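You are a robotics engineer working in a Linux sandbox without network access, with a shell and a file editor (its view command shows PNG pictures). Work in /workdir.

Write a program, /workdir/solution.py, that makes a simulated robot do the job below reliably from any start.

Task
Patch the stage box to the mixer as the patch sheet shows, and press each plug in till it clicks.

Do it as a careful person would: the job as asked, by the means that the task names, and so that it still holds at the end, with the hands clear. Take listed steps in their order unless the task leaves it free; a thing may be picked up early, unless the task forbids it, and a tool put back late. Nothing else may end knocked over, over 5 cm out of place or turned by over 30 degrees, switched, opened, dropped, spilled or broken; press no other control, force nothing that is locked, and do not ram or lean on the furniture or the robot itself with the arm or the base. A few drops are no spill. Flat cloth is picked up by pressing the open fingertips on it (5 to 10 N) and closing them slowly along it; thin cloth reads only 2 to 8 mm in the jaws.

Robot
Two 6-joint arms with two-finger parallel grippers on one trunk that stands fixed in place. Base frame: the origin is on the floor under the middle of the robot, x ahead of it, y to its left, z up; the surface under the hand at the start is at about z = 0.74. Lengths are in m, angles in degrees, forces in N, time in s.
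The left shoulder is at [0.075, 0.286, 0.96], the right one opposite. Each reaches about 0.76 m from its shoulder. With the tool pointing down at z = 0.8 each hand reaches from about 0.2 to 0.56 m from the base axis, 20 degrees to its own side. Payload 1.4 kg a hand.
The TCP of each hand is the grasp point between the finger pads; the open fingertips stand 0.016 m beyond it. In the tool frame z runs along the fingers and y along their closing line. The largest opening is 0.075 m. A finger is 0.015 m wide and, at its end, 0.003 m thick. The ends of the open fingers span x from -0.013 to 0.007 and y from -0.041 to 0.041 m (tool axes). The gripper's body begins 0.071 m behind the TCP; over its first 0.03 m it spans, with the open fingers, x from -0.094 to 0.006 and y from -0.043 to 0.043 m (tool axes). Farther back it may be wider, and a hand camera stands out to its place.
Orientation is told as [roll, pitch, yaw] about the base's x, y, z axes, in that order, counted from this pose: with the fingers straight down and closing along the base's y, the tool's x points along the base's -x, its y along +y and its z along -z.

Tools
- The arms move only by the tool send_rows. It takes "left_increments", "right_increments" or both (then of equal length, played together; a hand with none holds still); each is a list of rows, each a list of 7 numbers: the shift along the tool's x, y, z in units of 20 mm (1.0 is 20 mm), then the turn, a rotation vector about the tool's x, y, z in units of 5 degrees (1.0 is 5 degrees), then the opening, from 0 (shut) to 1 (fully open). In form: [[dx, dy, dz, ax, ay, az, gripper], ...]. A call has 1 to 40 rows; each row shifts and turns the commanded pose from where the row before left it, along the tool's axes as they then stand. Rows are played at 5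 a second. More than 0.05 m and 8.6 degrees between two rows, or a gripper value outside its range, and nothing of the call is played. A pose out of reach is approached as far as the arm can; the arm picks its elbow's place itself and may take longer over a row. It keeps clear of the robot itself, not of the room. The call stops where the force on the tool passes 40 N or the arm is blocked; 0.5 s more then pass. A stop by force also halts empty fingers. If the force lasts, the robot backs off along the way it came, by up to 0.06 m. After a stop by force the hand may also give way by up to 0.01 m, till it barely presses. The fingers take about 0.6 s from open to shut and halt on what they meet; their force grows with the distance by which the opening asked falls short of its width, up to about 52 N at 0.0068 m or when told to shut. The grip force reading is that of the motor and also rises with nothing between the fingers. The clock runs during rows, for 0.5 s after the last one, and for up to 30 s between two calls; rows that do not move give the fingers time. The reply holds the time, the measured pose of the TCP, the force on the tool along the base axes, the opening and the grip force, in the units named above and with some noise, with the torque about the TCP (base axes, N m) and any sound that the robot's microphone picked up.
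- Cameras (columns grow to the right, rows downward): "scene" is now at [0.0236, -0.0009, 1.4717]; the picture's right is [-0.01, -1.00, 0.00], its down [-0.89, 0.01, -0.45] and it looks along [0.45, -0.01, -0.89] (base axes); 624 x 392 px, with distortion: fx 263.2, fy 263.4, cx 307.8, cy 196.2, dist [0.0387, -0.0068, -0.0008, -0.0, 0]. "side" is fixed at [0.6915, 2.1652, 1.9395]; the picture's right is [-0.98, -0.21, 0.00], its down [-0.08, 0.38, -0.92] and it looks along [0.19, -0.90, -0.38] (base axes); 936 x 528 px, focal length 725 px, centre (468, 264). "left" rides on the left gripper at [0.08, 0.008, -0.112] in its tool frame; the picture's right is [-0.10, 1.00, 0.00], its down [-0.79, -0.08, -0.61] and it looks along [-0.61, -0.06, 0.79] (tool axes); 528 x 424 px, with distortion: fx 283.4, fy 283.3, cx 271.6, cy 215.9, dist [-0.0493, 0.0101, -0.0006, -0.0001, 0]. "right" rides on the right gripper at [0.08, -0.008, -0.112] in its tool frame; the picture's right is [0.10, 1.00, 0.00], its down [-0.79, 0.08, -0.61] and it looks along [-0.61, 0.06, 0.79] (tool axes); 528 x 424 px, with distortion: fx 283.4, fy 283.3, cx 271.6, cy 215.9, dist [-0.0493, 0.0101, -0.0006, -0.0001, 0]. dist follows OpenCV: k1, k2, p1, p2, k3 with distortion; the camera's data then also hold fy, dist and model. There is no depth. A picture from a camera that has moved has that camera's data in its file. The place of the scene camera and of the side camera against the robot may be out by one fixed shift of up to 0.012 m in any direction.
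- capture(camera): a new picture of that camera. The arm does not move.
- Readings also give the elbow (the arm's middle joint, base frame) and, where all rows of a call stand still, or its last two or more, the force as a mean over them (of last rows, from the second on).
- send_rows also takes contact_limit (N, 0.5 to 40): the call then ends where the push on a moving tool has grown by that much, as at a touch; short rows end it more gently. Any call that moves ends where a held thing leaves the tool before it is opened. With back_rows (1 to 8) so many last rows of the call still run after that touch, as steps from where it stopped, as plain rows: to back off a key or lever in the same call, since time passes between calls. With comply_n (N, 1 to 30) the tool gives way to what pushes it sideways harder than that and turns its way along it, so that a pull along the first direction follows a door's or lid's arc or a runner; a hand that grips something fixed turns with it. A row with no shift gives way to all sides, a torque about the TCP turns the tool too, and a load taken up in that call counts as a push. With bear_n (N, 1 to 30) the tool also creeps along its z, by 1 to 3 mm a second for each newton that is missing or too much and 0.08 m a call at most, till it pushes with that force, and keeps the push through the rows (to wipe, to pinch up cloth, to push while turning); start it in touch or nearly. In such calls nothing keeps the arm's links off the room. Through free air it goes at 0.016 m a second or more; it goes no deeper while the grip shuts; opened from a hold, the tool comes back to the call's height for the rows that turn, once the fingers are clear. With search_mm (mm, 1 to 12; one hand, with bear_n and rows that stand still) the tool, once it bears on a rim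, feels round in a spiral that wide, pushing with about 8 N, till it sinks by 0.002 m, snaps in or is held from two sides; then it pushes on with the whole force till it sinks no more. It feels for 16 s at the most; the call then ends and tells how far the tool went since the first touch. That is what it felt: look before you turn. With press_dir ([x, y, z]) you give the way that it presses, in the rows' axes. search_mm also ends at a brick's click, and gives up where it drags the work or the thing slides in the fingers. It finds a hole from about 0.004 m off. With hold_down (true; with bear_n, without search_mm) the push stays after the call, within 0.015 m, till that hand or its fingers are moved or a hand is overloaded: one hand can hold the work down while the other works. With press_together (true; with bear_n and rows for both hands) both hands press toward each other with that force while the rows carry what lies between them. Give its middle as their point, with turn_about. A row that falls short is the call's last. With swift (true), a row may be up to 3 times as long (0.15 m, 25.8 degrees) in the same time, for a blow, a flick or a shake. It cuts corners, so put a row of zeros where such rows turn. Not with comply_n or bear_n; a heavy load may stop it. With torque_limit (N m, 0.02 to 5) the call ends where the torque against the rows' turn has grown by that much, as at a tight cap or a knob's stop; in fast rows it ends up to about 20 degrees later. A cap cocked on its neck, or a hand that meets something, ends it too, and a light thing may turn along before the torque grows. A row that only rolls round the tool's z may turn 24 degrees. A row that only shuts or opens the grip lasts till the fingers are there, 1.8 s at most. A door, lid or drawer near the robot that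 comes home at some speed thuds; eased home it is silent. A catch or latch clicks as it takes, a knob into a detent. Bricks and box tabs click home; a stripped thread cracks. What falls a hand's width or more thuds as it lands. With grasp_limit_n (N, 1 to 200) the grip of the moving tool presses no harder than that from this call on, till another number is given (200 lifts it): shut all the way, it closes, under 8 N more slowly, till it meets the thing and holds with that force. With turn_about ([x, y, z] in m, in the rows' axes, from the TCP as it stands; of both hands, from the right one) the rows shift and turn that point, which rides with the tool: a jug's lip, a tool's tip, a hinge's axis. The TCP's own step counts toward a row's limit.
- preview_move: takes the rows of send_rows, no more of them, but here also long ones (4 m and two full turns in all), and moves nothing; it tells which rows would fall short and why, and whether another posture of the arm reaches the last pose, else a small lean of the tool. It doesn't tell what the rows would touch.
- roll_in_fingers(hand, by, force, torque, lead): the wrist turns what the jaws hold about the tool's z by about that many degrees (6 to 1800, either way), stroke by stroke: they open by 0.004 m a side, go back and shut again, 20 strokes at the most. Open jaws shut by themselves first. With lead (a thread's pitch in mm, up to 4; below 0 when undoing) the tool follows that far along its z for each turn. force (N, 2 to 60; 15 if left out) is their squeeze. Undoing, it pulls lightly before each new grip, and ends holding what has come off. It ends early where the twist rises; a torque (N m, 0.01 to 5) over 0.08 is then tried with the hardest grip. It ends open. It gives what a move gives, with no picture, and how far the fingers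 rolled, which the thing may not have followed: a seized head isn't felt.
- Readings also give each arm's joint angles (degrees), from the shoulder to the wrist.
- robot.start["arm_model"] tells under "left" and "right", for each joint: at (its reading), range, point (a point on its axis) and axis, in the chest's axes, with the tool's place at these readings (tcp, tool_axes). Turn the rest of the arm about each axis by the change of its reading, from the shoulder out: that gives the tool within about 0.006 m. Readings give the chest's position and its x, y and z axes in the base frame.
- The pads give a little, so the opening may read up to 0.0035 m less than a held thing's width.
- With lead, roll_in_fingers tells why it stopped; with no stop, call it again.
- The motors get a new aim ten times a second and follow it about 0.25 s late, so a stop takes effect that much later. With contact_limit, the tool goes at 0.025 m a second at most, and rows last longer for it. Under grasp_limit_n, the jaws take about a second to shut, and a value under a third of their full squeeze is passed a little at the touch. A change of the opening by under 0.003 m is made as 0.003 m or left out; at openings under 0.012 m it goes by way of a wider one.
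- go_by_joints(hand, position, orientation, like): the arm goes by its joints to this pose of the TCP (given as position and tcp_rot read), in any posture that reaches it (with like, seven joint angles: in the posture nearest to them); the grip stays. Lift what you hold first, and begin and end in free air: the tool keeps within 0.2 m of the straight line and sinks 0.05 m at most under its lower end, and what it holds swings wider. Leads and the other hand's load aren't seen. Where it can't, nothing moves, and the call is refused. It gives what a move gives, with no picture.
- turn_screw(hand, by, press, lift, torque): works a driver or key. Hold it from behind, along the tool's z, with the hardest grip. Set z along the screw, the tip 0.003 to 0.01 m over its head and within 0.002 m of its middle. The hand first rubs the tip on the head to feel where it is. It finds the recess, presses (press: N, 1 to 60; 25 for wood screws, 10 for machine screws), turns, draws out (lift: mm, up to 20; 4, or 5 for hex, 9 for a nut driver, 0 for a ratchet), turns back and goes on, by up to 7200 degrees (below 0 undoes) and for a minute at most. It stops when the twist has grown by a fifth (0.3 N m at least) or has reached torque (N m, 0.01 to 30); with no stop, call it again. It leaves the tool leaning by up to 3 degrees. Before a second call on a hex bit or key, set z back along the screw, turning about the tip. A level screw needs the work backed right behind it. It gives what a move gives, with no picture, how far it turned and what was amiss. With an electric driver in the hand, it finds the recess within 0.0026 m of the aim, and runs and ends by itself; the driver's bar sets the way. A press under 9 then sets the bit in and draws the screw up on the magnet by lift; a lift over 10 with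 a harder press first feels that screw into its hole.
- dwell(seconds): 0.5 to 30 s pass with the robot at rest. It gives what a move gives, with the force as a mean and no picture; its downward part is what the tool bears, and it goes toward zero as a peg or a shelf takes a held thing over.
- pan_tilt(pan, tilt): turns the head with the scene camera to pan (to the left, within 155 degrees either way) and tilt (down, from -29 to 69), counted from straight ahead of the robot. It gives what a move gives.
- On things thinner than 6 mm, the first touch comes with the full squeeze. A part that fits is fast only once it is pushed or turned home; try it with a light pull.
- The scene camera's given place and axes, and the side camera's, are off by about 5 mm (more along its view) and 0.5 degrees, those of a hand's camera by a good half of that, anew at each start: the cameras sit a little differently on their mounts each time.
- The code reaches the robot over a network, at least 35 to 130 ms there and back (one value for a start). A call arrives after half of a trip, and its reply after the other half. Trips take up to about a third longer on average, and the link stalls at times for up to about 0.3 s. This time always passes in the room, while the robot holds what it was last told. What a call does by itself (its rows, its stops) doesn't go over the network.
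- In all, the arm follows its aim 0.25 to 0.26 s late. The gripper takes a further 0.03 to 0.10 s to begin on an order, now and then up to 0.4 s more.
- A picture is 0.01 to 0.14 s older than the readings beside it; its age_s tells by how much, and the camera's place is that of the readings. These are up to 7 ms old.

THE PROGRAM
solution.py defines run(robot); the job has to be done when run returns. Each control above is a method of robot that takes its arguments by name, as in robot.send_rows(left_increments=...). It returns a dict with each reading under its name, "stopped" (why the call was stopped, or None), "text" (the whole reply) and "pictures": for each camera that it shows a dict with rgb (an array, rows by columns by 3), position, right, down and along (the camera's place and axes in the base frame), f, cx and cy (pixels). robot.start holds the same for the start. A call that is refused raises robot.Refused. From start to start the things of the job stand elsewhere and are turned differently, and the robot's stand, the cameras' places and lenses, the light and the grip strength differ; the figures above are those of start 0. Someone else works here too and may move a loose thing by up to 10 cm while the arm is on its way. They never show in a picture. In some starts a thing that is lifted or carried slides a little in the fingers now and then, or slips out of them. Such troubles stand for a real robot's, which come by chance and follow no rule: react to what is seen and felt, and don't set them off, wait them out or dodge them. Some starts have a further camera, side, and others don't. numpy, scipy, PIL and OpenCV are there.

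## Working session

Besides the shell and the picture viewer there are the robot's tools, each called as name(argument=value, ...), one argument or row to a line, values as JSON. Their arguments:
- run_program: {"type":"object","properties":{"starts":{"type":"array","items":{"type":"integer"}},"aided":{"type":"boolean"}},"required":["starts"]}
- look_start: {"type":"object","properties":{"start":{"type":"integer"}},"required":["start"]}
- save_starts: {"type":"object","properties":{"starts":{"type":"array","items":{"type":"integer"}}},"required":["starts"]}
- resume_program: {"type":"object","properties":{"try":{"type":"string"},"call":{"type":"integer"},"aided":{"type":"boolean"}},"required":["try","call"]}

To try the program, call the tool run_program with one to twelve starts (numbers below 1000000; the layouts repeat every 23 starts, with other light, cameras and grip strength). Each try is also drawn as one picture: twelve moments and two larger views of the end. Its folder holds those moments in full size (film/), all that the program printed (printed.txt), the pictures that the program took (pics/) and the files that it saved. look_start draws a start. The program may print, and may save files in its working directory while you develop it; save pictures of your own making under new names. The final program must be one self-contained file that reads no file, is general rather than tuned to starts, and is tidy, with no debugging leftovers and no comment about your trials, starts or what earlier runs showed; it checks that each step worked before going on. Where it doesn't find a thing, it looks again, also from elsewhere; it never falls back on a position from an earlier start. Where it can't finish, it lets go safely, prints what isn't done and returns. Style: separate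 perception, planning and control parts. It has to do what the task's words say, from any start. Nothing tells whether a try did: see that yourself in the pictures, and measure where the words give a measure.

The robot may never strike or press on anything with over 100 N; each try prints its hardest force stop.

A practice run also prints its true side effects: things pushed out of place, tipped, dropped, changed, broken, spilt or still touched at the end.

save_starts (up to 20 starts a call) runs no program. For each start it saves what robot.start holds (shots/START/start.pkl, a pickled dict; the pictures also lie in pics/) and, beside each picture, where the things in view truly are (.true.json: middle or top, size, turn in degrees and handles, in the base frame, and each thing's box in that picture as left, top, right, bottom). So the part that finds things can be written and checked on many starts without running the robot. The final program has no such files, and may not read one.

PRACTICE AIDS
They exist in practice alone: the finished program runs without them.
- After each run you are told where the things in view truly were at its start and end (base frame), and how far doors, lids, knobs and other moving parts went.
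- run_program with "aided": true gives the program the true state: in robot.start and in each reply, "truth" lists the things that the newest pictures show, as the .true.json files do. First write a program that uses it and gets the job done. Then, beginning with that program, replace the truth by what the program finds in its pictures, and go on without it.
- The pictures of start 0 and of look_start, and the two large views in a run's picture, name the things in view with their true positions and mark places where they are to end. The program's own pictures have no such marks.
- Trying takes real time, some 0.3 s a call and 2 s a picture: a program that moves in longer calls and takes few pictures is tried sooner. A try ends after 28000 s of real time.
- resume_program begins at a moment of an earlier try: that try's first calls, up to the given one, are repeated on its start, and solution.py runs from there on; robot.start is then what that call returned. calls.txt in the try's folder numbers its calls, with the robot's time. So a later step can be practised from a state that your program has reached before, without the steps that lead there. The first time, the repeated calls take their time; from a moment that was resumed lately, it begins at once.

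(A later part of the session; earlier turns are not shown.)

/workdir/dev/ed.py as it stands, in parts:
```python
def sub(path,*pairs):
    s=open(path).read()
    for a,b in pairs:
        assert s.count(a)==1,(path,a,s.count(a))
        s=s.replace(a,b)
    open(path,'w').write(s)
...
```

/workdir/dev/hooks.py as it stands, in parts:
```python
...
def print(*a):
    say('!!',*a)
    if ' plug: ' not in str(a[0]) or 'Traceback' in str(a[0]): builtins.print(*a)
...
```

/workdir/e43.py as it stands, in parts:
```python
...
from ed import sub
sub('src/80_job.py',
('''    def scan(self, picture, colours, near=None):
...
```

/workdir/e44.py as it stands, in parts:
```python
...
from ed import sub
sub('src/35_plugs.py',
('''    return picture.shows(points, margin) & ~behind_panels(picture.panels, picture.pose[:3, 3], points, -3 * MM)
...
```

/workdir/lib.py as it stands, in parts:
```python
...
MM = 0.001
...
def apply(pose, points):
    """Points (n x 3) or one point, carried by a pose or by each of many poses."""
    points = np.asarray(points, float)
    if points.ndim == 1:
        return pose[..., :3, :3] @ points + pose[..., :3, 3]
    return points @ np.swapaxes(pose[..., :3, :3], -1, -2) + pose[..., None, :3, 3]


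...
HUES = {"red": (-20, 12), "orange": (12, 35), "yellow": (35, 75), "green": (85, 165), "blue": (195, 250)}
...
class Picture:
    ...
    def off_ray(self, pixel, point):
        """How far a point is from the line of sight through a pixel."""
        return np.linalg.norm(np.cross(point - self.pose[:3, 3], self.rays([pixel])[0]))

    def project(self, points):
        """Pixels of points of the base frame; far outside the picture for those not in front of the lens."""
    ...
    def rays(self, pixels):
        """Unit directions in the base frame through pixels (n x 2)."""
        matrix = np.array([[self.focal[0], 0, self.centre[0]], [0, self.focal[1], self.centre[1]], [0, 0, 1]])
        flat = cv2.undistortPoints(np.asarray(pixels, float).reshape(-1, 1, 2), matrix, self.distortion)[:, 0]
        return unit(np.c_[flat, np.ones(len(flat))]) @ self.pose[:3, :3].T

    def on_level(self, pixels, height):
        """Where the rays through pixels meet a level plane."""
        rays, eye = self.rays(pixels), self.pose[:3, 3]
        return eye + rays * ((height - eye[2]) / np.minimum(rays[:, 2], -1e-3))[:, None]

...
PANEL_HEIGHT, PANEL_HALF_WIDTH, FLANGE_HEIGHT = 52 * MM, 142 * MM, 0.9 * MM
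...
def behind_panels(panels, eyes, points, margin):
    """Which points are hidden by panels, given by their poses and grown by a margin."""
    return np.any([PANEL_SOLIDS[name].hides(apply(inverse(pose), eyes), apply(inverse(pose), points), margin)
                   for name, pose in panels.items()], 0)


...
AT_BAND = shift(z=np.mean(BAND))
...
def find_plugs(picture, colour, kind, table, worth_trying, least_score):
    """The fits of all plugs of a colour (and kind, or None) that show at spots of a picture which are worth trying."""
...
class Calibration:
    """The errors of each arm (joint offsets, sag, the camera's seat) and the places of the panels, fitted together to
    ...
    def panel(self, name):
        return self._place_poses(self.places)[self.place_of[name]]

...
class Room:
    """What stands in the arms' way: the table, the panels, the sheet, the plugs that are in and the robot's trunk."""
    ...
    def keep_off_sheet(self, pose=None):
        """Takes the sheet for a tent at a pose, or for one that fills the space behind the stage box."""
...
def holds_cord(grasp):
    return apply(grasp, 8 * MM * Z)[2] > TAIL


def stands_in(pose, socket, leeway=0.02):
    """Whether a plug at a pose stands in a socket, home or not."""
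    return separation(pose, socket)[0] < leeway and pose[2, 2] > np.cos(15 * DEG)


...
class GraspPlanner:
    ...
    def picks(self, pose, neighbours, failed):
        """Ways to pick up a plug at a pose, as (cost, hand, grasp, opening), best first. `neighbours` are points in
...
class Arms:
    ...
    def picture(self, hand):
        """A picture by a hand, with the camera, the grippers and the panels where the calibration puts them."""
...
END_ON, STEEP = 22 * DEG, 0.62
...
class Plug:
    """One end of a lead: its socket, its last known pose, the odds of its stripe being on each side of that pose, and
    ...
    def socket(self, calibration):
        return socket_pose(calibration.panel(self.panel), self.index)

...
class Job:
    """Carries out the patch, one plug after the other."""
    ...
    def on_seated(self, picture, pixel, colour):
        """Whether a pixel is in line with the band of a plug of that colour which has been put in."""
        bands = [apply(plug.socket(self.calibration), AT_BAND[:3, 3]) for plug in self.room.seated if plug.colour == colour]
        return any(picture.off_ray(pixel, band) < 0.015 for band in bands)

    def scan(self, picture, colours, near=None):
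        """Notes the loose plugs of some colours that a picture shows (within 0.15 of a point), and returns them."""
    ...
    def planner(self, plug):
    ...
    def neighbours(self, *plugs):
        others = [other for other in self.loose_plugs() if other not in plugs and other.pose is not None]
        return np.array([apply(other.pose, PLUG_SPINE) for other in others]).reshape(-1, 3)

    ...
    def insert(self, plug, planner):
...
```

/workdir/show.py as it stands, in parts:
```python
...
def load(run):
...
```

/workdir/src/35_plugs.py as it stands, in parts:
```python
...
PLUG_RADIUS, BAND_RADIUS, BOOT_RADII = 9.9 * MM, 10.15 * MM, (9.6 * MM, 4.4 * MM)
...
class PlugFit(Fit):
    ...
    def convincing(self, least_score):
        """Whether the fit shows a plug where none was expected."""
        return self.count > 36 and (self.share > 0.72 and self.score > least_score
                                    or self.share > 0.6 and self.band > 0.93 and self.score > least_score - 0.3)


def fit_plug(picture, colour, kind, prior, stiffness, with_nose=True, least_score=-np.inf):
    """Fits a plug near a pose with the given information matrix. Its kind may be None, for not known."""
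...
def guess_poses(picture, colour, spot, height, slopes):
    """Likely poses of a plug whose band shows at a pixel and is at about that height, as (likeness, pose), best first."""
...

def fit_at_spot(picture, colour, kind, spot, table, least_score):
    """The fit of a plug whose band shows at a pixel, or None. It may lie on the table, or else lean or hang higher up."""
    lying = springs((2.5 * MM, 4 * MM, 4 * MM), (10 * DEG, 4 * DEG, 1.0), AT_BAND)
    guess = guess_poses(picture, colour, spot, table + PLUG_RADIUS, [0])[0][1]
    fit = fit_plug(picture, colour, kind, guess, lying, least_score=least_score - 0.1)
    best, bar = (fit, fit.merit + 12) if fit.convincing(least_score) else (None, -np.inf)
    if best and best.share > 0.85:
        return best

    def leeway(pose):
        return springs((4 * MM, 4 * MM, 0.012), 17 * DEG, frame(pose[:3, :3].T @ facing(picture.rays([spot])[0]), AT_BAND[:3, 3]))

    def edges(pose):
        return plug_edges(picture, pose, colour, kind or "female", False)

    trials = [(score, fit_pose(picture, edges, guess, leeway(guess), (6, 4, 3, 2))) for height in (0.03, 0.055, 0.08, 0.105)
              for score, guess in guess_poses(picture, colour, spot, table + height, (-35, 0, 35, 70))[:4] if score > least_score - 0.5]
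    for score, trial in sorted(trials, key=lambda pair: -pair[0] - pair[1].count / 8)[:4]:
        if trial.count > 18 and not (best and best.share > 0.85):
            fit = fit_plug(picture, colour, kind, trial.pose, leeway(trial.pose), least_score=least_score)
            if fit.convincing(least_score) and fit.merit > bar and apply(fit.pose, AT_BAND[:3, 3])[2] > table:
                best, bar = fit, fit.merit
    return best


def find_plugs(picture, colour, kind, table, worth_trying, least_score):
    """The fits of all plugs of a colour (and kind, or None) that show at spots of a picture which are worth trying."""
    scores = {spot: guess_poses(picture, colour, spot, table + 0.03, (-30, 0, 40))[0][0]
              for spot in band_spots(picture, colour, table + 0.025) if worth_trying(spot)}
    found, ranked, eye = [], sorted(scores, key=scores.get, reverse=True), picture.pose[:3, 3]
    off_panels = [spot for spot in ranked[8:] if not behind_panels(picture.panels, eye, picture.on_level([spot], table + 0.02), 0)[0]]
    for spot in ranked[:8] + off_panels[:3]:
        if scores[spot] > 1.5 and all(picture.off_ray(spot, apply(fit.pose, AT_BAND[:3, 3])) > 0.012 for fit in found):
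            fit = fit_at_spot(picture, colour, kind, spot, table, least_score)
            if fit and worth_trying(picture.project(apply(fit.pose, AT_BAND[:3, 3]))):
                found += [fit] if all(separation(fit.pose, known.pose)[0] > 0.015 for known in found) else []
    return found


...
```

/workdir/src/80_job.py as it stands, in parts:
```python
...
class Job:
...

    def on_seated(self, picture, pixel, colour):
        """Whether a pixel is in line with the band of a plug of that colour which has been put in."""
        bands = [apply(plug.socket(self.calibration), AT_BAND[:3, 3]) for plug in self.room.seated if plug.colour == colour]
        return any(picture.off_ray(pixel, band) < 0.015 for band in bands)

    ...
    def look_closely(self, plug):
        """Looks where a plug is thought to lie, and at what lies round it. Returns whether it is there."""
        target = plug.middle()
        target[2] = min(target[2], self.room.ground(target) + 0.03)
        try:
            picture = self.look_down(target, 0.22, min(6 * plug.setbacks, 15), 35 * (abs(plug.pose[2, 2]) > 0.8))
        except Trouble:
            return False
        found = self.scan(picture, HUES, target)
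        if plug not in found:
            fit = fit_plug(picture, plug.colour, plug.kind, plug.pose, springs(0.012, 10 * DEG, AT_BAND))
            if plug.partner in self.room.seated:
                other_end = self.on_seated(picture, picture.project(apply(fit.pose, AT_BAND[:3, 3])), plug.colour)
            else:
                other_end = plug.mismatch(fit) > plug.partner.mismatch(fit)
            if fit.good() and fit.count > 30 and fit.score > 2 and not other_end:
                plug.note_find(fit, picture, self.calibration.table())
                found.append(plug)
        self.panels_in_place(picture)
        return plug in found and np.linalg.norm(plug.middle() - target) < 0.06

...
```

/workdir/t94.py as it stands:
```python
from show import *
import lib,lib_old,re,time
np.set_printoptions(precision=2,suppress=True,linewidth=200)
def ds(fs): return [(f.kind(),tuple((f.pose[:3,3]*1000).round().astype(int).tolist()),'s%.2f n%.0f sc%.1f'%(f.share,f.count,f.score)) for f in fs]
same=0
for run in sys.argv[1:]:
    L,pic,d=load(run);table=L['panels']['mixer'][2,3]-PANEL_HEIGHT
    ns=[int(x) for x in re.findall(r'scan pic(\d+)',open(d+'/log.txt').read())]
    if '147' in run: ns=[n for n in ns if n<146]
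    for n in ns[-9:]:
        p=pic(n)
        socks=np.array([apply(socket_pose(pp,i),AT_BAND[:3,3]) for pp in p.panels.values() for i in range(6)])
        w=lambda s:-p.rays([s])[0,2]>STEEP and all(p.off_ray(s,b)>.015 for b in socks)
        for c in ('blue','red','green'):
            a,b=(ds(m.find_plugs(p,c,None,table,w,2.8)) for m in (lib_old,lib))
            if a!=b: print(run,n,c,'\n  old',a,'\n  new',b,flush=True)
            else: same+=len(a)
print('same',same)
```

```bash
cd /workdir && cat > e45.py <<'EOF'
import sys; sys.path.insert(0,'dev')
from ed import sub
sub('src/35_plugs.py',
('''    found, ranked, eye = [], sorted(scores, key=scores.get, reverse=True), picture.pose[:3, 3]
    off_panels = [spot for spot in ranked[8:] if not behind_panels(picture.panels, eye, picture.on_level([spot], table + 0.02), 0)[0]]
    for spot in ranked[:8] + off_panels[:3]:
''','''    found, ranked = [], sorted(scores, key=scores.get, reverse=True)
    for spot in ranked[:8] + [spot for spot in ranked[8:] if at_panel_edge(picture, spot, table)][:3]:
'''),
('''def fit_at_spot(''','''def at_panel_edge(picture, spot, table):
    """Whether a plug that lies on the table with its band at a pixel may be partly hidden by a panel."""
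    point = picture.on_level([spot], table + 2 * PLUG_RADIUS)
    near, behind = (behind_panels(picture.panels, picture.pose[:3, 3], point, margin)[0] for margin in (0.012, -3 * MM))
    return near and not behind


def fit_at_spot('''),
('''    guess = guess_poses(picture, colour, spot, table + PLUG_RADIUS, [0])[0][1]
    fit = fit_plug(picture, colour, kind, guess, lying, least_score=least_score - 0.1)
''','''    guesses = guess_poses(picture, colour, spot, table + PLUG_RADIUS, [0])[:2 if at_panel_edge(picture, spot, table) else 1]
    fit = max((fit_plug(picture, colour, kind, guess, lying, least_score=least_score - 0.1) for _, guess in guesses),
              key=lambda fit: (fit.convincing(least_score), fit.merit))
'''))
EOF
python3 e45.py && python3 build.py && 
(timeout 280 python3 t94.py 042_start147 $(ls -d runs/042_* | head -11 | xargs -n1 basename) > o1.txt 2>&1 &
timeout 280 python3 t94.py $(ls -d runs/041_* | tail -6 | xargs -n1 basename) $(ls -d runs/040_* | tail -8 | xargs -n1 basename) > o2.txt 2>&1; wait); cat o1.txt o2.txt
```

```text
042_start147 142 blue 
  old [] 
  new [('male', (574, 64, 749), 's0.88 n53 sc3.3')]
042_start147 143 blue 
  old [] 
  new [('male', (575, 64, 748), 's0.88 n54 sc3.4')]
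042_start115 143 blue 
  old [('male', (334, 20, 750), 's0.78 n40 sc3.5')] 
  new [('male', (334, 20, 752), 's0.92 n39 sc3.5')]
042_start122 121 blue 
  old [('male', (395, -17, 750), 's0.88 n41 sc3.6')] 
  new [('male', (395, -18, 749), 's0.90 n42 sc3.6')]
042_start122 134 blue 
  old [('male', (400, -20, 746), 's0.78 n40 sc3.3')] 
  new [('male', (399, -19, 747), 's0.78 n40 sc3.6')]
042_start130 128 blue 
  old [('male', (381, 167, 745), 's0.89 n70 sc3.8')] 
  new [('male', (381, 167, 745), 's0.89 n70 sc3.4')]
042_start146 141 blue 
  old [('male', (241, 48, 746), 's0.81 n43 sc3.1')] 
  new [('male', (241, 48, 745), 's0.82 n43 sc3.5')]
041_start154 129 blue 
  old [('male', (305, 226, 752), 's0.94 n48 sc3.5')] 
  new [('male', (305, 225, 751), 's0.94 n48 sc3.5')]
041_start95 117 blue 
  old [('male', (394, 110, 748), 's0.82 n44 sc3.4')] 
  new [('male', (394, 110, 748), 's0.88 n44 sc3.6')]
041_start95 118 blue 
  old [('male', (393, 110, 750), 's0.82 n43 sc3.5')] 
  new [('male', (393, 110, 750), 's0.84 n44 sc3.7')]
041_start95 131 blue 
  old [('male', (396, 109, 746), 's0.85 n45 sc3.2'), ('female', (542, 40, 806), 's0.63 n37 sc3.0')] 
  new [('male', (396, 109, 746), 's0.83 n43 sc3.6'), ('female', (542, 40, 806), 's0.63 n37 sc3.0')]
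```

```bash
cd /workdir && cat > t96.py <<'EOF'
from show import *
import time
np.set_printoptions(precision=2,suppress=True,linewidth=200)
L,pic,d=load('042_start147');table=L['panels']['mixer'][2,3]-PANEL_HEIGHT
p=pic(143)
f=find_plugs(p,'blue','male',table,lambda s:-p.rays([s])[0,2]>STEEP,2.8)[0]
cal=Calibration();cal.__dict__.update(L['cal'])
job=Job.__new__(Job);job.calibration=cal;job.room=Room(cal);job.room.keep_off_sheet();job.plugs=[]
for c,a,b in (('red','A','3'),('blue','B','1'),('yellow','C','6'),('green','E','2'),('orange','F','5')):
    e=[Plug(c,'female',a),Plug(c,'male',b)];e[0].partner,e[1].partner=e[::-1];job.plugs+=e
job.room.seated+= [q for q in job.plugs if q.kind=='female' or q.colour not in('blue','green')]
b=job.plugs[3];print(job.scan(p,HUES,np.array([.57,.06,.75])));
pl=job.planner(b)
for c,h,g,o in pl.picks(b.pose,job.neighbours(b),[])[:4]: print(c,h,holds_cord(g),g[:3,3]*1000,o)
# the fallback guard on picture 145
p=pic(145)
fit=[x for x in L['fits'] if x[1]==145 and x[0]=='plug'][-1]
px=p.project(apply(fit[5],AT_BAND[:3,3]));print(job.on_seated(p,px,'blue'),p.off_ray(px,apply(b.partner.socket(cal),AT_BAND[:3,3])))
fit=[x for x in L['fits'] if x[1]==146 and x[0]=='plug'][-1];print(stands_in(fit[5],b.partner.socket(cal)))
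EOF
python3 t96.py; python3 - <<'EOF'
import ast,re
src=open('/workdir/lib.py').read();t=ast.parse(src)
names=[n.name for n in ast.walk(t) if isinstance(n,(ast.FunctionDef,ast.ClassDef))]+[x.id for n in t.body if isinstance(n,ast.Assign) for x in ast.walk(n.targets[0]) if isinstance(x,ast.Name)]
print([n for n in names if len(re.findall(r'\b'+n+r'\b',src))<2]);print(max(map(len,src.splitlines())),sum(len(l)>135 for l in src.splitlines()))
EOF
cat src/00_head.py
```

```text
[<lib.Plug object at 0x7f6ad16762c0>]
16.392480698639172 left False [-8.71  7.15 -2.14] 0.024
False 0.01751580915512505
True
['__str__']
140 5
"""Patches the stage box to the mixer as the patch sheet shows.

The arms calibrate themselves on the two panels and the sheet is read. Each plug is then picked off the table,
passed from hand to hand until one hand holds its rear end the right way round, lined up over its socket by that
hand's camera and pressed home. Lengths are in metres and angles in radians, unless a name says otherwise.
"""
from collections import namedtuple
from contextlib import suppress
from copy import copy
from functools import lru_cache

import cv2
import numpy as np
from scipy.spatial import ConvexHull
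from scipy.spatial.transform import Rotation

HANDS = ("left", "right")
OTHER = {"left": "right", "right": "left"}
SIDE = {"left": 1, "right": -1}
MM = 0.001
DEG = np.pi / 180
X, Y, Z = np.eye(3)


class Trouble(Exception):
    """A step did not work out."""


class PanelMoved(Trouble):
    """A panel was not seen in its place."""


class PlugSwung(Trouble):
    """A plug has swung round in the fingers, out of its hand's sight."""


class HeldUp(Trouble):
    """Something held an arm back on its way."""

    def __init__(self, hand):
        super().__init__(f"the {hand} arm was held up on its way")
        self.hand = hand
```

```bash
cd /workdir && cat > e46.py <<'EOF'
import sys; sys.path.insert(0,'dev')
from ed import sub
sub('src/80_job.py',
("def on_seated(self, picture, pixel, colour):","def on_seated(self, picture, pixel, colour, margin=0.015):"),
("picture.off_ray(pixel, band) < 0.015 for band in bands","picture.off_ray(pixel, band) < margin for band in bands"),
("picture.project(apply(fit.pose, AT_BAND[:3, 3])), plug.colour)","picture.project(apply(fit.pose, AT_BAND[:3, 3])), plug.colour, 0.025)"))
EOF
python3 e46.py && python3 build.py - && python3 t96.py && rm -rf src_043 && cp -r src src_043 && python3 -c "import solution" && tail -15 solution.py
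```

```text
[<lib.Plug object at 0x7fe7e41762c0>]
16.392480698639172 left False [-8.71  7.15 -2.14] 0.024
False 0.01751580915512505
True
            self.retire(hand)


def run(robot):
    job = Job(robot)
    for step in (job.work, job.withdraw):
        try:
            step()
        except Trouble as trouble:
            print(f"Given up: {trouble}")
    undone = [f"the {plug} is not in {plug.panel} socket {SOCKET_NAMES[plug.panel][plug.index]}" for plug in job.loose_plugs()]
    if undone or not job.plugs:
        print("Not done:", "; ".join(undone) or "no lead is patched")
    else:
        print("All leads are patched as the sheet shows.")
```

run_program(
  starts=[169,170,171,172,173,174,175,176,177,178,179,180],
)

```text
start 169: the program ran to its end; ended at 2087 s after 1599 calls; force stops 0; side effects: none; picture: runs/043_start169/film.png
truly, at the start (base frame, m): red lead middle [0.459, -0.421, 0.745]; red female plug middle [0.32, -0.449, 0.75], turned 93.0 degrees; red male plug middle [0.332, -0.497, 0.75], turned 120.0 degrees; blue lead middle [0.375, 0.161, 0.744]; blue female plug middle [0.233, 0.131, 0.75], turned -65.0 degrees; blue male plug middle [0.25, 0.084, 0.75], turned 97.0 degrees; yellow lead middle [0.469, 0.324, 0.746]; yellow female plug middle [0.333, 0.371, 0.75], turned -100.0 degrees; yellow male plug middle [0.323, 0.325, 0.75], turned -84.0 degrees; green lead middle [0.43, -0.351, 0.745]; green female plug middle [0.285, -0.336, 0.75], turned -90.0 degrees; green male plug middle [0.289, -0.386, 0.75], turned 95.0 degrees; orange lead middle [0.45, 0.276, 0.744]; orange female plug middle [0.307, 0.243, 0.75], turned -68.0 degrees; orange male plug middle [0.327, 0.199, 0.75], turned -65.0 degrees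; six channel mixer middle [0.279, -0.116, 0.77], turned -94.0 degrees
truly, at the end (base frame, m): red lead middle [0.461, -0.084, 0.849]; red female plug middle [0.46, -0.012, 0.817], turned -2.0 degrees; red male plug middle [0.346, -0.098, 0.816], turned -3.0 degrees; blue lead middle [0.43, -0.012, 0.817]; blue female plug middle [0.459, -0.056, 0.817], turned 0.0 degrees; blue male plug middle [0.353, -0.01, 0.816], turned -6.0 degrees; yellow lead middle [0.447, -0.204, 0.88]; yellow female plug middle [0.459, -0.1, 0.817], turned 1.0 degrees; yellow male plug middle [0.338, -0.23, 0.816], turned -3.0 degrees; green lead middle [0.453, -0.11, 0.919]; green female plug middle [0.459, -0.187, 0.817], turned -1.0 degrees; green male plug middle [0.35, -0.055, 0.816], turned -4.0 degrees; orange lead middle [0.456, -0.158, 0.845]; orange female plug middle [0.462, -0.23, 0.818], turned 1.0 degrees; orange male plug middle [0.341, -0.186, 0.816], turned -5.0 degrees; six channel mixer middle [0.279, -0.116, 0.77], turned -94.0 degrees
green male plug: the right hand missed the green male plug
orange female plug: not home in its socket
orange female plug: the right hand did not get to its place
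orange female plug: not home in its socket
orange female plug: not home in its socket
Not done: the orange female plug is not in stage box socket F

start 170: the program ran to its end; ended at 1554 s after 1322 calls; force stops 0; side effects: none; picture: runs/043_start170/film.png
truly, at the start (base frame, m): red lead middle [0.556, -0.413, 0.745]; red female plug middle [0.412, -0.411, 0.75], turned 79.0 degrees; red male plug middle [0.418, -0.46, 0.75], turned 96.0 degrees; blue lead middle [0.608, 0.044, 0.744]; blue female plug middle [0.494, 0.129, 0.75], turned -175.0 degrees; blue male plug middle [0.467, 0.087, 0.75], turned 169.0 degrees; yellow lead middle [0.598, 0.305, 0.744]; yellow female plug middle [0.461, 0.353, 0.75], turned 63.0 degrees; yellow male plug middle [0.452, 0.304, 0.75], turned -91.0 degrees; green lead middle [0.587, -0.351, 0.745]; green female plug middle [0.45, -0.303, 0.75], turned -105.0 degrees; green male plug middle [0.443, -0.351, 0.75], turned -94.0 degrees; orange lead middle [0.486, 0.215, 0.744]; orange female plug middle [0.341, 0.22, 0.75], turned 80.0 degrees; orange male plug middle [0.347, 0.17, 0.75], turned -74.0 degrees; six channel mixer middle [0.374, -0.116, 0.77], turned -88.0 degrees
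truly, at the end (base frame, m): red lead middle [0.556, -0.108, 0.868]; red female plug middle [0.558, -0.001, 0.817], turned -1.0 degrees; red male plug middle [0.439, -0.091, 0.816], turned 0.0 degrees; blue lead middle [0.532, -0.019, 0.842]; blue female plug middle [0.559, -0.044, 0.817], turned 2.0 degrees; blue male plug middle [0.437, -0.004, 0.816], turned 2.0 degrees; yellow lead middle [0.539, -0.113, 0.867]; yellow female plug middle [0.558, -0.088, 0.817], turned 1.0 degrees; yellow male plug middle [0.444, -0.223, 0.816], turned 4.0 degrees; green lead middle [0.552, -0.13, 0.912]; green female plug middle [0.559, -0.177, 0.817], turned 0.0 degrees; green male plug middle [0.438, -0.048, 0.816], turned 3.0 degrees; orange lead middle [0.545, -0.172, 0.845]; orange female plug middle [0.558, -0.22, 0.817], turned 1.0 degrees; orange male plug middle [0.442, -0.18, 0.816], turned 3.0 degrees; six channel mixer middle [0.374, -0.116, 0.77], turned -88.0 degrees
All leads are patched as the sheet shows.

start 171: the program ran to its end; ended at 1699 s after 1329 calls; force stops 0; side effects: none; picture: runs/043_start171/film.png
truly, at the start (base frame, m): red lead middle [0.592, -0.473, 0.744]; red female plug middle [0.448, -0.472, 0.75], turned 94.0 degrees; red male plug middle [0.455, -0.522, 0.75], turned -58.0 degrees; blue lead middle [0.491, 0.094, 0.744]; blue female plug middle [0.347, 0.079, 0.75], turned -69.0 degrees; blue male plug middle [0.359, 0.031, 0.75], turned 89.0 degrees; yellow lead middle [0.498, 0.295, 0.744]; yellow female plug middle [0.354, 0.285, 0.75], turned 86.0 degrees; yellow male plug middle [0.364, 0.236, 0.75], turned -68.0 degrees; green lead middle [0.504, -0.391, 0.744]; green female plug middle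 [0.361, -0.368, 0.75], turned -84.0 degrees; green male plug middle [0.36, -0.418, 0.75], turned -73.0 degrees; orange lead middle [0.528, 0.196, 0.744]; orange female plug middle [0.384, 0.183, 0.75], turned 87.0 degrees; orange male plug middle [0.395, 0.135, 0.75], turned -67.0 degrees; six channel mixer middle [0.368, -0.156, 0.77], turned -91.0 degrees
truly, at the end (base frame, m): red lead middle [0.546, -0.145, 0.901]; red female plug middle [0.537, -0.048, 0.817], turned -2.0 degrees; red male plug middle [0.435, -0.135, 0.816], turned -2.0 degrees; blue lead middle [0.524, -0.07, 0.842]; blue female plug middle [0.538, -0.092, 0.817], turned 0.0 degrees; blue male plug middle [0.437, -0.047, 0.816], turned -1.0 degrees; yellow lead middle [0.543, -0.246, 0.883]; yellow female plug middle [0.537, -0.136, 0.817], turned 0.0 degrees; yellow male plug middle [0.432, -0.267, 0.816], turned 2.0 degrees; green lead middle [0.47, -0.226, 0.884]; green female plug middle [0.537, -0.224, 0.817], turned -1.0 degrees; green male plug middle [0.436, -0.091, 0.816], turned -3.0 degrees; orange lead middle [0.511, -0.231, 0.941]; orange female plug middle [0.535, -0.267, 0.817], turned 0.0 degrees; orange male plug middle [0.433, -0.223, 0.817], turned -2.0 degrees; six channel mixer middle [0.368, -0.156, 0.77], turned -91.0 degrees
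All leads are patched as the sheet shows.

start 172: the program ran to its end; ended at 1920 s after 1517 calls; force stops 0; side effects: none; picture: runs/043_start172/film.png
truly, at the start (base frame, m): red lead middle [0.495, -0.366, 0.745]; red female plug middle [0.352, -0.38, 0.75], turned 20.0 degrees; red male plug middle [0.362, -0.429, 0.75], turned -75.0 degrees; blue lead middle [0.458, 0.128, 0.744]; blue female plug middle [0.329, 0.186, 0.75], turned -171.0 degrees; blue male plug middle [0.311, 0.14, 0.75], turned 127.0 degrees; yellow lead middle [0.568, 0.398, 0.744]; yellow female plug middle [0.424, 0.386, 0.75], turned 102.0 degrees; yellow male plug middle [0.435, 0.337, 0.75], turned 14.0 degrees; green lead middle [0.427, -0.321, 0.744]; green female plug middle [0.312, -0.234, 0.75], turned -116.0 degrees; green male plug middle [0.286, -0.278, 0.75], turned -70.0 degrees; orange lead middle [0.427, 0.32, 0.744]; orange female plug middle [0.283, 0.307, 0.75], turned -79.0 degrees; orange male plug middle [0.295, 0.258, 0.75], turned -71.0 degrees; six channel mixer middle [0.379, -0.046, 0.77], turned -92.0 degrees
truly, at the end (base frame, m): red lead middle [0.547, -0.021, 0.851]; red female plug middle [0.558, 0.05, 0.817], turned -1.0 degrees; red male plug middle [0.445, -0.026, 0.816], turned -1.0 degrees; blue lead middle [0.533, 0.043, 0.842]; blue female plug middle [0.558, 0.006, 0.817], turned 2.0 degrees; blue male plug middle [0.448, 0.062, 0.816], turned -1.0 degrees; yellow lead middle [0.49, -0.061, 0.861]; yellow female plug middle [0.559, -0.039, 0.817], turned 1.0 degrees; yellow male plug middle [0.441, -0.158, 0.816], turned 0.0 degrees; green lead middle [0.486, -0.117, 0.881]; green female plug middle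 [0.558, -0.126, 0.817], turned -2.0 degrees; green male plug middle [0.447, 0.018, 0.816], turned -2.0 degrees; orange lead middle [0.548, -0.092, 0.837]; orange female plug middle [0.558, -0.17, 0.817], turned 1.0 degrees; orange male plug middle [0.443, -0.114, 0.816], turned -1.0 degrees; six channel mixer middle [0.379, -0.046, 0.77], turned -92.0 degrees
orange female plug: the right hand does not see the orange female plug
red male plug: the red male plug has turned in the fingers
All leads are patched as the sheet shows.

start 173: the program ran to its end; ended at 2044 s after 1557 calls; force stops 0; side effects: none; picture: runs/043_start173/film.png
truly, at the start (base frame, m): red lead middle [0.542, -0.479, 0.744]; red female plug middle [0.398, -0.475, 0.75], turned 93.0 degrees; red male plug middle [0.403, -0.525, 0.75], turned -60.0 degrees; blue lead middle [0.529, 0.032, 0.745]; blue female plug middle [0.374, 0.061, 0.75], turned 78.0 degrees; blue male plug middle [0.401, 0.017, 0.75], turned 66.0 degrees; yellow lead middle [0.407, 0.329, 0.744]; yellow female plug middle [0.27, 0.281, 0.75], turned 102.0 degrees; yellow male plug middle [0.294, 0.237, 0.75], turned -52.0 degrees; green lead middle [0.385, -0.356, 0.744]; green female plug middle [0.242, -0.374, 0.75], turned -69.0 degrees; green male plug middle [0.255, -0.422, 0.75], turned -60.0 degrees; orange lead middle [0.544, 0.083, 0.745]; orange female plug middle [0.433, 0.169, 0.75], turned -117.0 degrees; orange male plug middle [0.404, 0.134, 0.75], turned 68.0 degrees; six channel mixer middle [0.329, -0.159, 0.77], turned -85.0 degrees
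truly, at the end (base frame, m): red lead middle [0.518, -0.141, 0.883]; red female plug middle [0.508, -0.05, 0.818], turned -1.0 degrees; red male plug middle [0.394, -0.131, 0.816], turned 6.0 degrees; blue lead middle [0.493, -0.017, 0.87]; blue female plug middle [0.508, -0.094, 0.817], turned 0.0 degrees; blue male plug middle [0.385, -0.043, 0.816], turned 4.0 degrees; yellow lead middle [0.51, -0.247, 0.877]; yellow female plug middle [0.508, -0.138, 0.817], turned 0.0 degrees; yellow male plug middle [0.405, -0.262, 0.816], turned 7.0 degrees; green lead middle [0.437, -0.221, 0.87]; green female plug middle [0.508, -0.226, 0.817], turned -1.0 degrees; green male plug middle [0.39, -0.087, 0.816], turned 5.0 degrees; orange lead middle [0.517, -0.219, 0.843]; orange female plug middle [0.507, -0.27, 0.817], turned 1.0 degrees; orange male plug middle [0.402, -0.219, 0.817], turned 7.0 degrees; six channel mixer middle [0.329, -0.159, 0.77], turned -85.0 degrees
red female plug: the red female plug is not in the right hand
red male plug: the red male plug is not in the right hand
red female plug: not home in its socket
red female plug: not home in its socket
All leads are patched as the sheet shows.

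start 174: the program ran to its end; ended at 1502 s after 1263 calls; force stops 0; side effects: none; picture: runs/043_start174/film.png
truly, at the start (base frame, m): red lead middle [0.494, -0.458, 0.744]; red female plug middle [0.368, -0.389, 0.75], turned 66.0 degrees; red male plug middle [0.35, -0.435, 0.75], turned -87.0 degrees; blue lead middle [0.442, 0.15, 0.744]; blue female plug middle [0.299, 0.173, 0.75], turned -84.0 degrees; blue male plug middle [0.298, 0.123, 0.75], turned 74.0 degrees; yellow lead middle [0.521, 0.445, 0.744]; yellow female plug middle [0.382, 0.408, 0.75], turned 98.0 degrees; yellow male plug middle [0.401, 0.362, 0.75], turned -57.0 degrees; green lead middle [0.495, -0.264, 0.744]; green female plug middle [0.35, -0.261, 0.75], turned -76.0 degrees; green male plug middle [0.356, -0.31, 0.75], turned -64.0 degrees; orange lead middle [0.478, 0.229, 0.744]; orange female plug middle [0.343, 0.28, 0.75], turned 62.0 degrees; orange male plug middle [0.332, 0.231, 0.75], turned -93.0 degrees; six channel mixer middle [0.324, -0.069, 0.77], turned -90.0 degrees
truly, at the end (base frame, m): red lead middle [0.496, -0.07, 0.902]; red female plug middle [0.507, 0.036, 0.817], turned -4.0 degrees; red male plug middle [0.391, -0.047, 0.816], turned 0.0 degrees; blue lead middle [0.485, 0.014, 0.842]; blue female plug middle [0.504, -0.008, 0.817], turned -2.0 degrees; blue male plug middle [0.392, 0.041, 0.816], turned 0.0 degrees; yellow lead middle [0.478, -0.108, 0.921]; yellow female plug middle [0.501, -0.052, 0.817], turned -3.0 degrees; yellow male plug middle [0.39, -0.179, 0.816], turned 1.0 degrees; green lead middle [0.497, -0.045, 0.917]; green female plug middle [0.495, -0.139, 0.817], turned -5.0 degrees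; green male plug middle [0.392, -0.003, 0.816], turned 0.0 degrees; orange lead middle [0.487, -0.153, 0.936]; orange female plug middle [0.492, -0.183, 0.818], turned -3.0 degrees; orange male plug middle [0.39, -0.135, 0.816], turned 0.0 degrees; six channel mixer middle [0.324, -0.069, 0.77], turned -90.0 degrees
red female plug: the left arm was held up on its way
All leads are patched as the sheet shows.

start 175: the program ran to its end; ended at 1730 s after 1404 calls; force stops 0; side effects: none; picture: runs/043_start175/film.png
truly, at the start (base frame, m): red lead middle [0.459, -0.347, 0.745]; red female plug middle [0.316, -0.329, 0.75], turned 81.0 degrees; red male plug middle [0.316, -0.378, 0.75], turned 96.0 degrees; blue lead middle [0.489, 0.232, 0.744]; blue female plug middle [0.345, 0.244, 0.75], turned -80.0 degrees; blue male plug middle [0.348, 0.194, 0.75], turned 78.0 degrees; yellow lead middle [0.544, 0.443, 0.747]; yellow female plug middle [0.417, 0.488, 0.75], turned -29.0 degrees; yellow male plug middle [0.398, 0.445, 0.75], turned 83.0 degrees; green lead middle [0.546, -0.284, 0.745]; green female plug middle [0.408, -0.233, 0.75], turned -100.0 degrees; green male plug middle [0.402, -0.284, 0.75], turned -116.0 degrees; orange lead middle [0.519, 0.365, 0.745]; orange female plug middle [0.376, 0.359, 0.75], turned 101.0 degrees; orange male plug middle [0.384, 0.311, 0.75], turned 97.0 degrees; six channel mixer middle [0.378, 0.003, 0.77], turned -91.0 degrees
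truly, at the end (base frame, m): red lead middle [0.576, 0.037, 0.855]; red female plug middle [0.566, 0.115, 0.817], turned -3.0 degrees; red male plug middle [0.446, 0.023, 0.817], turned -4.0 degrees; blue lead middle [0.522, 0.118, 0.823]; blue female plug middle [0.566, 0.071, 0.817], turned -1.0 degrees; blue male plug middle [0.445, 0.112, 0.817], turned -3.0 degrees; yellow lead middle [0.482, -0.012, 0.853]; yellow female plug middle [0.564, 0.027, 0.817], turned -1.0 degrees; yellow male plug middle [0.442, -0.108, 0.816], turned 0.0 degrees; green lead middle [0.558, 0.041, 0.9]; green female plug middle [0.561, -0.061, 0.817], turned -4.0 degrees; green male plug middle [0.447, 0.067, 0.816], turned -1.0 degrees; orange lead middle [0.557, -0.041, 0.868]; orange female plug middle [0.559, -0.105, 0.817], turned 0.0 degrees; orange male plug middle [0.443, -0.064, 0.816], turned -2.0 degrees
green female plug: the right arm was held up on its way
blue female plug: the left arm was held up on its way
All leads are patched as the sheet shows.

start 176: the program ran to its end; ended at 1980 s after 1622 calls; force stops 0; side effects: none; picture: runs/043_start176/film.png
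truly, at the start (base frame, m): red lead middle [0.548, -0.307, 0.744]; red female plug middle [0.403, -0.307, 0.75], turned 94.0 degrees; red male plug middle [0.41, -0.357, 0.75], turned -58.0 degrees; blue lead middle [0.472, 0.13, 0.768]; blue female plug middle [0.372, 0.23, 0.75], turned -46.0 degrees; blue male plug middle [0.345, 0.188, 0.75], turned -128.0 degrees; yellow lead middle [0.498, 0.491, 0.744]; yellow female plug middle [0.358, 0.455, 0.75], turned 97.0 degrees; yellow male plug middle [0.377, 0.409, 0.75], turned -57.0 degrees; green lead middle [0.448, -0.203, 0.744]; green female plug middle [0.302, -0.191, 0.75], turned -138.0 degrees; green male plug middle [0.309, -0.24, 0.75], turned 163.0 degrees; orange lead middle [0.4, 0.23, 0.744]; orange female plug middle [0.278, 0.308, 0.75], turned 50.0 degrees; orange male plug middle [0.258, 0.263, 0.75], turned -104.0 degrees; six channel mixer middle [0.319, -0.013, 0.77], turned -90.0 degrees
truly, at the end (base frame, m): red lead middle [0.509, -0.013, 0.88]; red female plug middle [0.509, 0.083, 0.817], turned -1.0 degrees; red male plug middle [0.386, 0.008, 0.816], turned -1.0 degrees; blue lead middle [0.461, -0.001, 0.839]; blue female plug middle [0.508, 0.039, 0.817], turned -2.0 degrees; blue male plug middle [0.387, 0.096, 0.816], turned 0.0 degrees; yellow lead middle [0.516, -0.102, 0.887]; yellow female plug middle [0.506, -0.006, 0.817], turned -2.0 degrees; yellow male plug middle [0.386, -0.124, 0.816], turned 0.0 degrees; green lead middle [0.436, -0.082, 0.867]; green female plug middle [0.503, -0.093, 0.817], turned -3.0 degrees; green male plug middle [0.387, 0.052, 0.816], turned -1.0 degrees; orange lead middle [0.468, -0.041, 0.849]; orange female plug middle [0.5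, -0.137, 0.817], turned -1.0 degrees; orange male plug middle [0.385, -0.08, 0.816], turned 0.0 degrees
orange male plug: the orange male plug is not in the left hand
All leads are patched as the sheet shows.

start 177: the program ran to its end; ended at 1861 s after 1471 calls; force stops 0; side effects: none; picture: runs/043_start177/film.png
truly, at the start (base frame, m): red lead middle [0.405, -0.38, 0.744]; red female plug middle [0.287, -0.296, 0.75], turned 59.0 degrees; red male plug middle [0.264, -0.341, 0.75], turned -93.0 degrees; blue lead middle [0.477, 0.262, 0.744]; blue female plug middle [0.344, 0.291, 0.75], turned 91.0 degrees; blue male plug middle [0.343, 0.241, 0.75], turned -82.0 degrees; yellow lead middle [0.437, 0.424, 0.745]; yellow female plug middle [0.308, 0.488, 0.75], turned -102.0 degrees; yellow male plug middle [0.291, 0.442, 0.75], turned -86.0 degrees; green lead middle [0.415, -0.276, 0.744]; green female plug middle [0.307, -0.18, 0.75], turned -116.0 degrees; green male plug middle [0.279, -0.221, 0.75], turned -105.0 degrees; orange lead middle [0.312, 0.38, 0.744]; orange female plug middle [0.181, 0.319, 0.75], turned 150.0 degrees; orange male plug middle [0.208, 0.277, 0.75], turned -69.0 degrees; six channel mixer middle [0.27, 0.049, 0.77], turned -91.0 degrees
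truly, at the end (base frame, m): red lead middle [0.46, 0.068, 0.868]; red female plug middle [0.443, 0.154, 0.817], turned -1.0 degrees; red male plug middle [0.336, 0.07, 0.816], turned -1.0 degrees; blue lead middle [0.457, 0.141, 0.883]; blue female plug middle [0.444, 0.11, 0.817], turned 0.0 degrees; blue male plug middle [0.337, 0.158, 0.816], turned 1.0 degrees; yellow lead middle [0.408, -0.041, 0.845]; yellow female plug middle [0.442, 0.066, 0.817], turned 0.0 degrees; yellow male plug middle [0.333, -0.062, 0.816], turned 1.0 degrees; green lead middle [0.447, 0.076, 0.88]; green female plug middle [0.442, -0.022, 0.817], turned -7.0 degrees; green male plug middle [0.336, 0.113, 0.816], turned -2.0 degrees; orange lead middle [0.423, 0.023, 0.839]; orange female plug middle [0.442, -0.065, 0.817], turned -1.0 degrees; orange male plug middle [0.334, -0.018, 0.816], turned -2.0 degrees; six channel mixer middle [0.269, 0.049, 0.77], turned -91.0 degrees
green female plug: not home in its socket
green female plug: the right hand did not get to its place
All leads are patched as the sheet shows.

start 178: the program ran to its end; ended at 1784 s after 1526 calls; force stops 0; side effects: none; picture: runs/043_start178/film.png
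truly, at the start (base frame, m): red lead middle [0.526, -0.415, 0.744]; red female plug middle [0.419, -0.317, 0.75], turned 52.0 degrees; red male plug middle [0.391, -0.359, 0.75], turned -100.0 degrees; blue lead middle [0.466, 0.259, 0.744]; blue female plug middle [0.324, 0.231, 0.75], turned -64.0 degrees; blue male plug middle [0.341, 0.184, 0.75], turned 94.0 degrees; yellow lead middle [0.524, 0.493, 0.744]; yellow female plug middle [0.39, 0.44, 0.75], turned 104.0 degrees; yellow male plug middle [0.415, 0.396, 0.75], turned -50.0 degrees; green lead middle [0.462, -0.194, 0.744]; green female plug middle [0.316, -0.206, 0.75], turned -129.0 degrees; green male plug middle [0.331, -0.253, 0.75], turned -178.0 degrees; orange lead middle [0.461, 0.348, 0.744]; orange female plug middle [0.317, 0.357, 0.75], turned 79.0 degrees; orange male plug middle [0.321, 0.307, 0.75], turned -75.0 degrees; six channel mixer middle [0.339, -0.005, 0.77], turned -91.0 degrees
truly, at the end (base frame, m): red lead middle [0.527, 0.006, 0.87]; red female plug middle [0.508, 0.1, 0.817], turned -1.0 degrees; red male plug middle [0.406, 0.015, 0.816], turned -2.0 degrees; blue lead middle [0.492, 0.081, 0.842]; blue female plug middle [0.508, 0.056, 0.817], turned 1.0 degrees; blue male plug middle [0.408, 0.103, 0.816], turned -1.0 degrees; yellow lead middle [0.529, -0.08, 0.864]; yellow female plug middle [0.508, 0.012, 0.817], turned 1.0 degrees; yellow male plug middle [0.403, -0.117, 0.816], turned -1.0 degrees; green lead middle [0.459, -0.076, 0.877]; green female plug middle [0.508, -0.076, 0.817], turned -2.0 degrees; green male plug middle [0.408, 0.059, 0.816], turned -1.0 degrees; orange lead middle [0.515, -0.06, 0.841]; orange female plug middle [0.508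, -0.12, 0.817], turned 1.0 degrees; orange male plug middle [0.404, -0.073, 0.816], turned -2.0 degrees
red female plug: the stage box is not where it was
All leads are patched as the sheet shows.

start 179: the program ran to its end; ended at 2435 s after 1808 calls; force stops 0; side effects: none; picture: runs/043_start179/film.png
truly, at the start (base frame, m): red lead middle [0.408, -0.413, 0.744]; red female plug middle [0.264, -0.404, 0.75], turned 91.0 degrees; red male plug middle [0.268, -0.453, 0.75], turned -62.0 degrees; blue lead middle [0.393, 0.14, 0.744]; blue female plug middle [0.248, 0.141, 0.75], turned -76.0 degrees; blue male plug middle [0.255, 0.092, 0.75], turned 82.0 degrees; yellow lead middle [0.524, 0.374, 0.744]; yellow female plug middle [0.38, 0.362, 0.75], turned 87.0 degrees; yellow male plug middle [0.391, 0.313, 0.75], turned -67.0 degrees; green lead middle [0.523, -0.32, 0.744]; green female plug middle [0.404, -0.31, 0.75], turned 104.0 degrees; green male plug middle [0.426, -0.355, 0.75], turned -61.0 degrees; orange lead middle [0.555, 0.232, 0.744]; orange female plug middle [0.413, 0.261, 0.75], turned 71.0 degrees; orange male plug middle [0.41, 0.211, 0.75], turned -83.0 degrees; six channel mixer middle [0.325, -0.113, 0.77], turned -91.0 degrees
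truly, at the end (base frame, m): red lead middle [0.465, -0.079, 0.842]; red female plug middle [0.478, 0.013, 0.82], turned 5.0 degrees; red male plug middle [0.391, -0.092, 0.816], turned 2.0 degrees; blue lead middle [0.488, 0.018, 0.813]; blue female plug middle [0.483, -0.032, 0.82], turned 4.0 degrees; blue male plug middle [0.394, -0.004, 0.816], turned -1.0 degrees; yellow lead middle [0.496, 0.015, 0.788]; yellow female plug middle [0.487, -0.075, 0.819], turned 7.0 degrees; yellow male plug middle [0.351, 0.136, 0.75], turned -89.0 degrees; green lead middle [0.473, -0.156, 0.857]; green female plug middle [0.497, -0.163, 0.818], turned 7.0 degrees; green male plug middle [0.393, -0.048, 0.816], turned -1.0 degrees; orange lead middle [0.464, -0.223, 0.839]; orange female plug middle [0.498, -0.207, 0.818], turned 12.0 degrees; orange male plug middle [0.39, -0.18, 0.817], turned -1.0 degrees; six channel mixer middle [0.325, -0.113, 0.77], turned -91.0 degrees
yellow male plug: the left arm was held up on its way
yellow male plug: the left arm was held up on its way
yellow male plug: the left arm was held up on its way
yellow male plug: the yellow male plug is not in the left hand
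yellow male plug: the right arm was held up on its way
yellow male plug: the right arm was held up on its way
yellow male plug: the right arm was held up on its way
yellow male plug: the right arm was held up on its way
yellow male plug: the right arm was held up on its way
yellow male plug: the right arm was held up on its way
yellow male plug: the right arm was held up on its way
yellow male plug: the right arm was held up on its way
yellow male plug: the right arm was held up on its way
yellow male plug: the right arm was held up on its way
yellow male plug: the right arm was held up on its way
yellow male plug: the right arm was held up on its way
yellow male plug: the right arm was held up on its way
yellow male plug: the right arm was held up on its way
yellow male plug: the right arm was held up on its way
yellow male plug: the right arm was held up on its way
yellow male plug: the right arm was held up on its way
yellow male plug: the right arm was held up on its way
yellow male plug: the right arm was held up on its way
yellow male plug: the right arm was held up on its way
orange female plug: not home in its socket
orange female plug: not home in its socket
orange female plug: the orange female plug is not in the right hand
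orange female plug: the right hand does not see the orange female plug
orange female plug: not home in its socket
Not done: the orange female plug is not in stage box socket F; the yellow male plug is not in mixer socket 6

start 180: the program ran to its end; ended at 2191 s after 1712 calls; force stops 0; side effects: none; picture: runs/043_start180/film.png
truly, at the start (base frame, m): red lead middle [0.559, -0.476, 0.744]; red female plug middle [0.419, -0.442, 0.75], turned 81.0 degrees; red male plug middle [0.414, -0.492, 0.75], turned -71.0 degrees; blue lead middle [0.64, 0.086, 0.745]; blue female plug middle [0.497, 0.105, 0.75], turned -11.0 degrees; blue male plug middle [0.496, 0.055, 0.75], turned 89.0 degrees; yellow lead middle [0.484, 0.281, 0.744]; yellow female plug middle [0.342, 0.309, 0.75], turned 71.0 degrees; yellow male plug middle [0.34, 0.259, 0.75], turned -83.0 degrees; green lead middle [0.465, -0.396, 0.744]; green female plug middle [0.321, -0.383, 0.75], turned -80.0 degrees; green male plug middle [0.324, -0.433, 0.75], turned -69.0 degrees; orange lead middle [0.519, 0.115, 0.744]; orange female plug middle [0.374, 0.104, 0.75], turned 105.0 degrees; orange male plug middle [0.386, 0.055, 0.75], turned -73.0 degrees; six channel mixer middle [0.422, -0.156, 0.77], turned -93.0 degrees
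truly, at the end (base frame, m): red lead middle [0.617, -0.128, 0.872]; red female plug middle [0.592, -0.032, 0.817], turned -1.0 degrees; red male plug middle [0.49, -0.137, 0.816], turned -2.0 degrees; blue lead middle [0.577, -0.101, 0.876]; blue female plug middle [0.593, -0.076, 0.817], turned 1.0 degrees; blue male plug middle [0.493, -0.05, 0.816], turned -3.0 degrees; yellow lead middle [0.538, -0.166, 0.851]; yellow female plug middle [0.593, -0.121, 0.817], turned 1.0 degrees; yellow male plug middle [0.484, -0.27, 0.817], turned 0.0 degrees; green lead middle [0.533, -0.209, 0.873]; green female plug middle [0.594, -0.208, 0.817], turned -1.0 degrees; green male plug middle [0.492, -0.093, 0.817], turned -3.0 degrees; orange lead middle [0.573, -0.182, 0.839]; orange female plug middle [0.594, -0.253, 0.817], turned 1.0 degrees; orange male plug middle [0.485, -0.225, 0.817], turned -1.0 degrees; six channel mixer middle [0.422, -0.156, 0.77], turned -93.0 degrees
orange female plug: the left arm was held up on its way
blue female plug: the blue female plug is nowhere to be seen
blue female plug: the blue female plug is nowhere to be seen
blue female plug: the left hand does not see the blue female plug
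yellow female plug: the yellow female plug is not in the left hand
blue female plug: the left hand did not get to its place
blue female plug: the blue female plug is nowhere to be seen
blue female plug: the left hand does not see the blue female plug
blue female plug: the stage box is not where it was
All leads are patched as the sheet shows.
```

```bash
cd /workdir && ls runs/043_start169 runs/043_start169/film && ls runs/043_start169/pics | grep png | tail -60 | tr '\n' ' ' && head -3 runs/043_start169/calls.txt | cut -c1-300 && grep -c . runs/043_start169/calls.txt
```

```text
runs/043_start169:
calls.txt
film
film.png
pics
printed.txt
solution.py

runs/043_start169/film:
00_0s.png
01_50s.png
02_126s.png
03_205s.png
04_317s.png
05_597s.png
06_736s.png
07_926s.png
08_1141s.png
09_1404s.png
10_1918s.png
11_2087s.png
546_right.png 551_left.png 556_right.png 559_right.png 571_right.png 579_right.png 584_right.png 589_right.png 592_right.png 596_right.png 627_left.png 631_left.png 633_left.png 639_left.png 653_scene.png 667_left.png 675_right.png 677_right.png 690_right.png 698_right.png 706_right.png 710_right.png 718_right.png 726_right.png 735_right.png 739_right.png 742_right.png 749_right.png 754_right.png 758_right.png 789_right.png 796_right.png 798_right.png 802_right.png 816_scene.png 829_right.png 839_left.png 841_left.png 854_left.png 865_left.png 871_left.png 873_left.png 876_left.png 878_left.png 884_left.png 888_left.png 891_left.png 899_left.png 903_left.png 905_left.png 909_left.png 941_right.png 945_right.png 947_right.png 951_right.png 964_right.png 974_left.png 984_right.png 994_left.png 996_left.png 1 2.2 s send_rows
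2 4.2 s send_rows
3 4.3 s capture
1599
```

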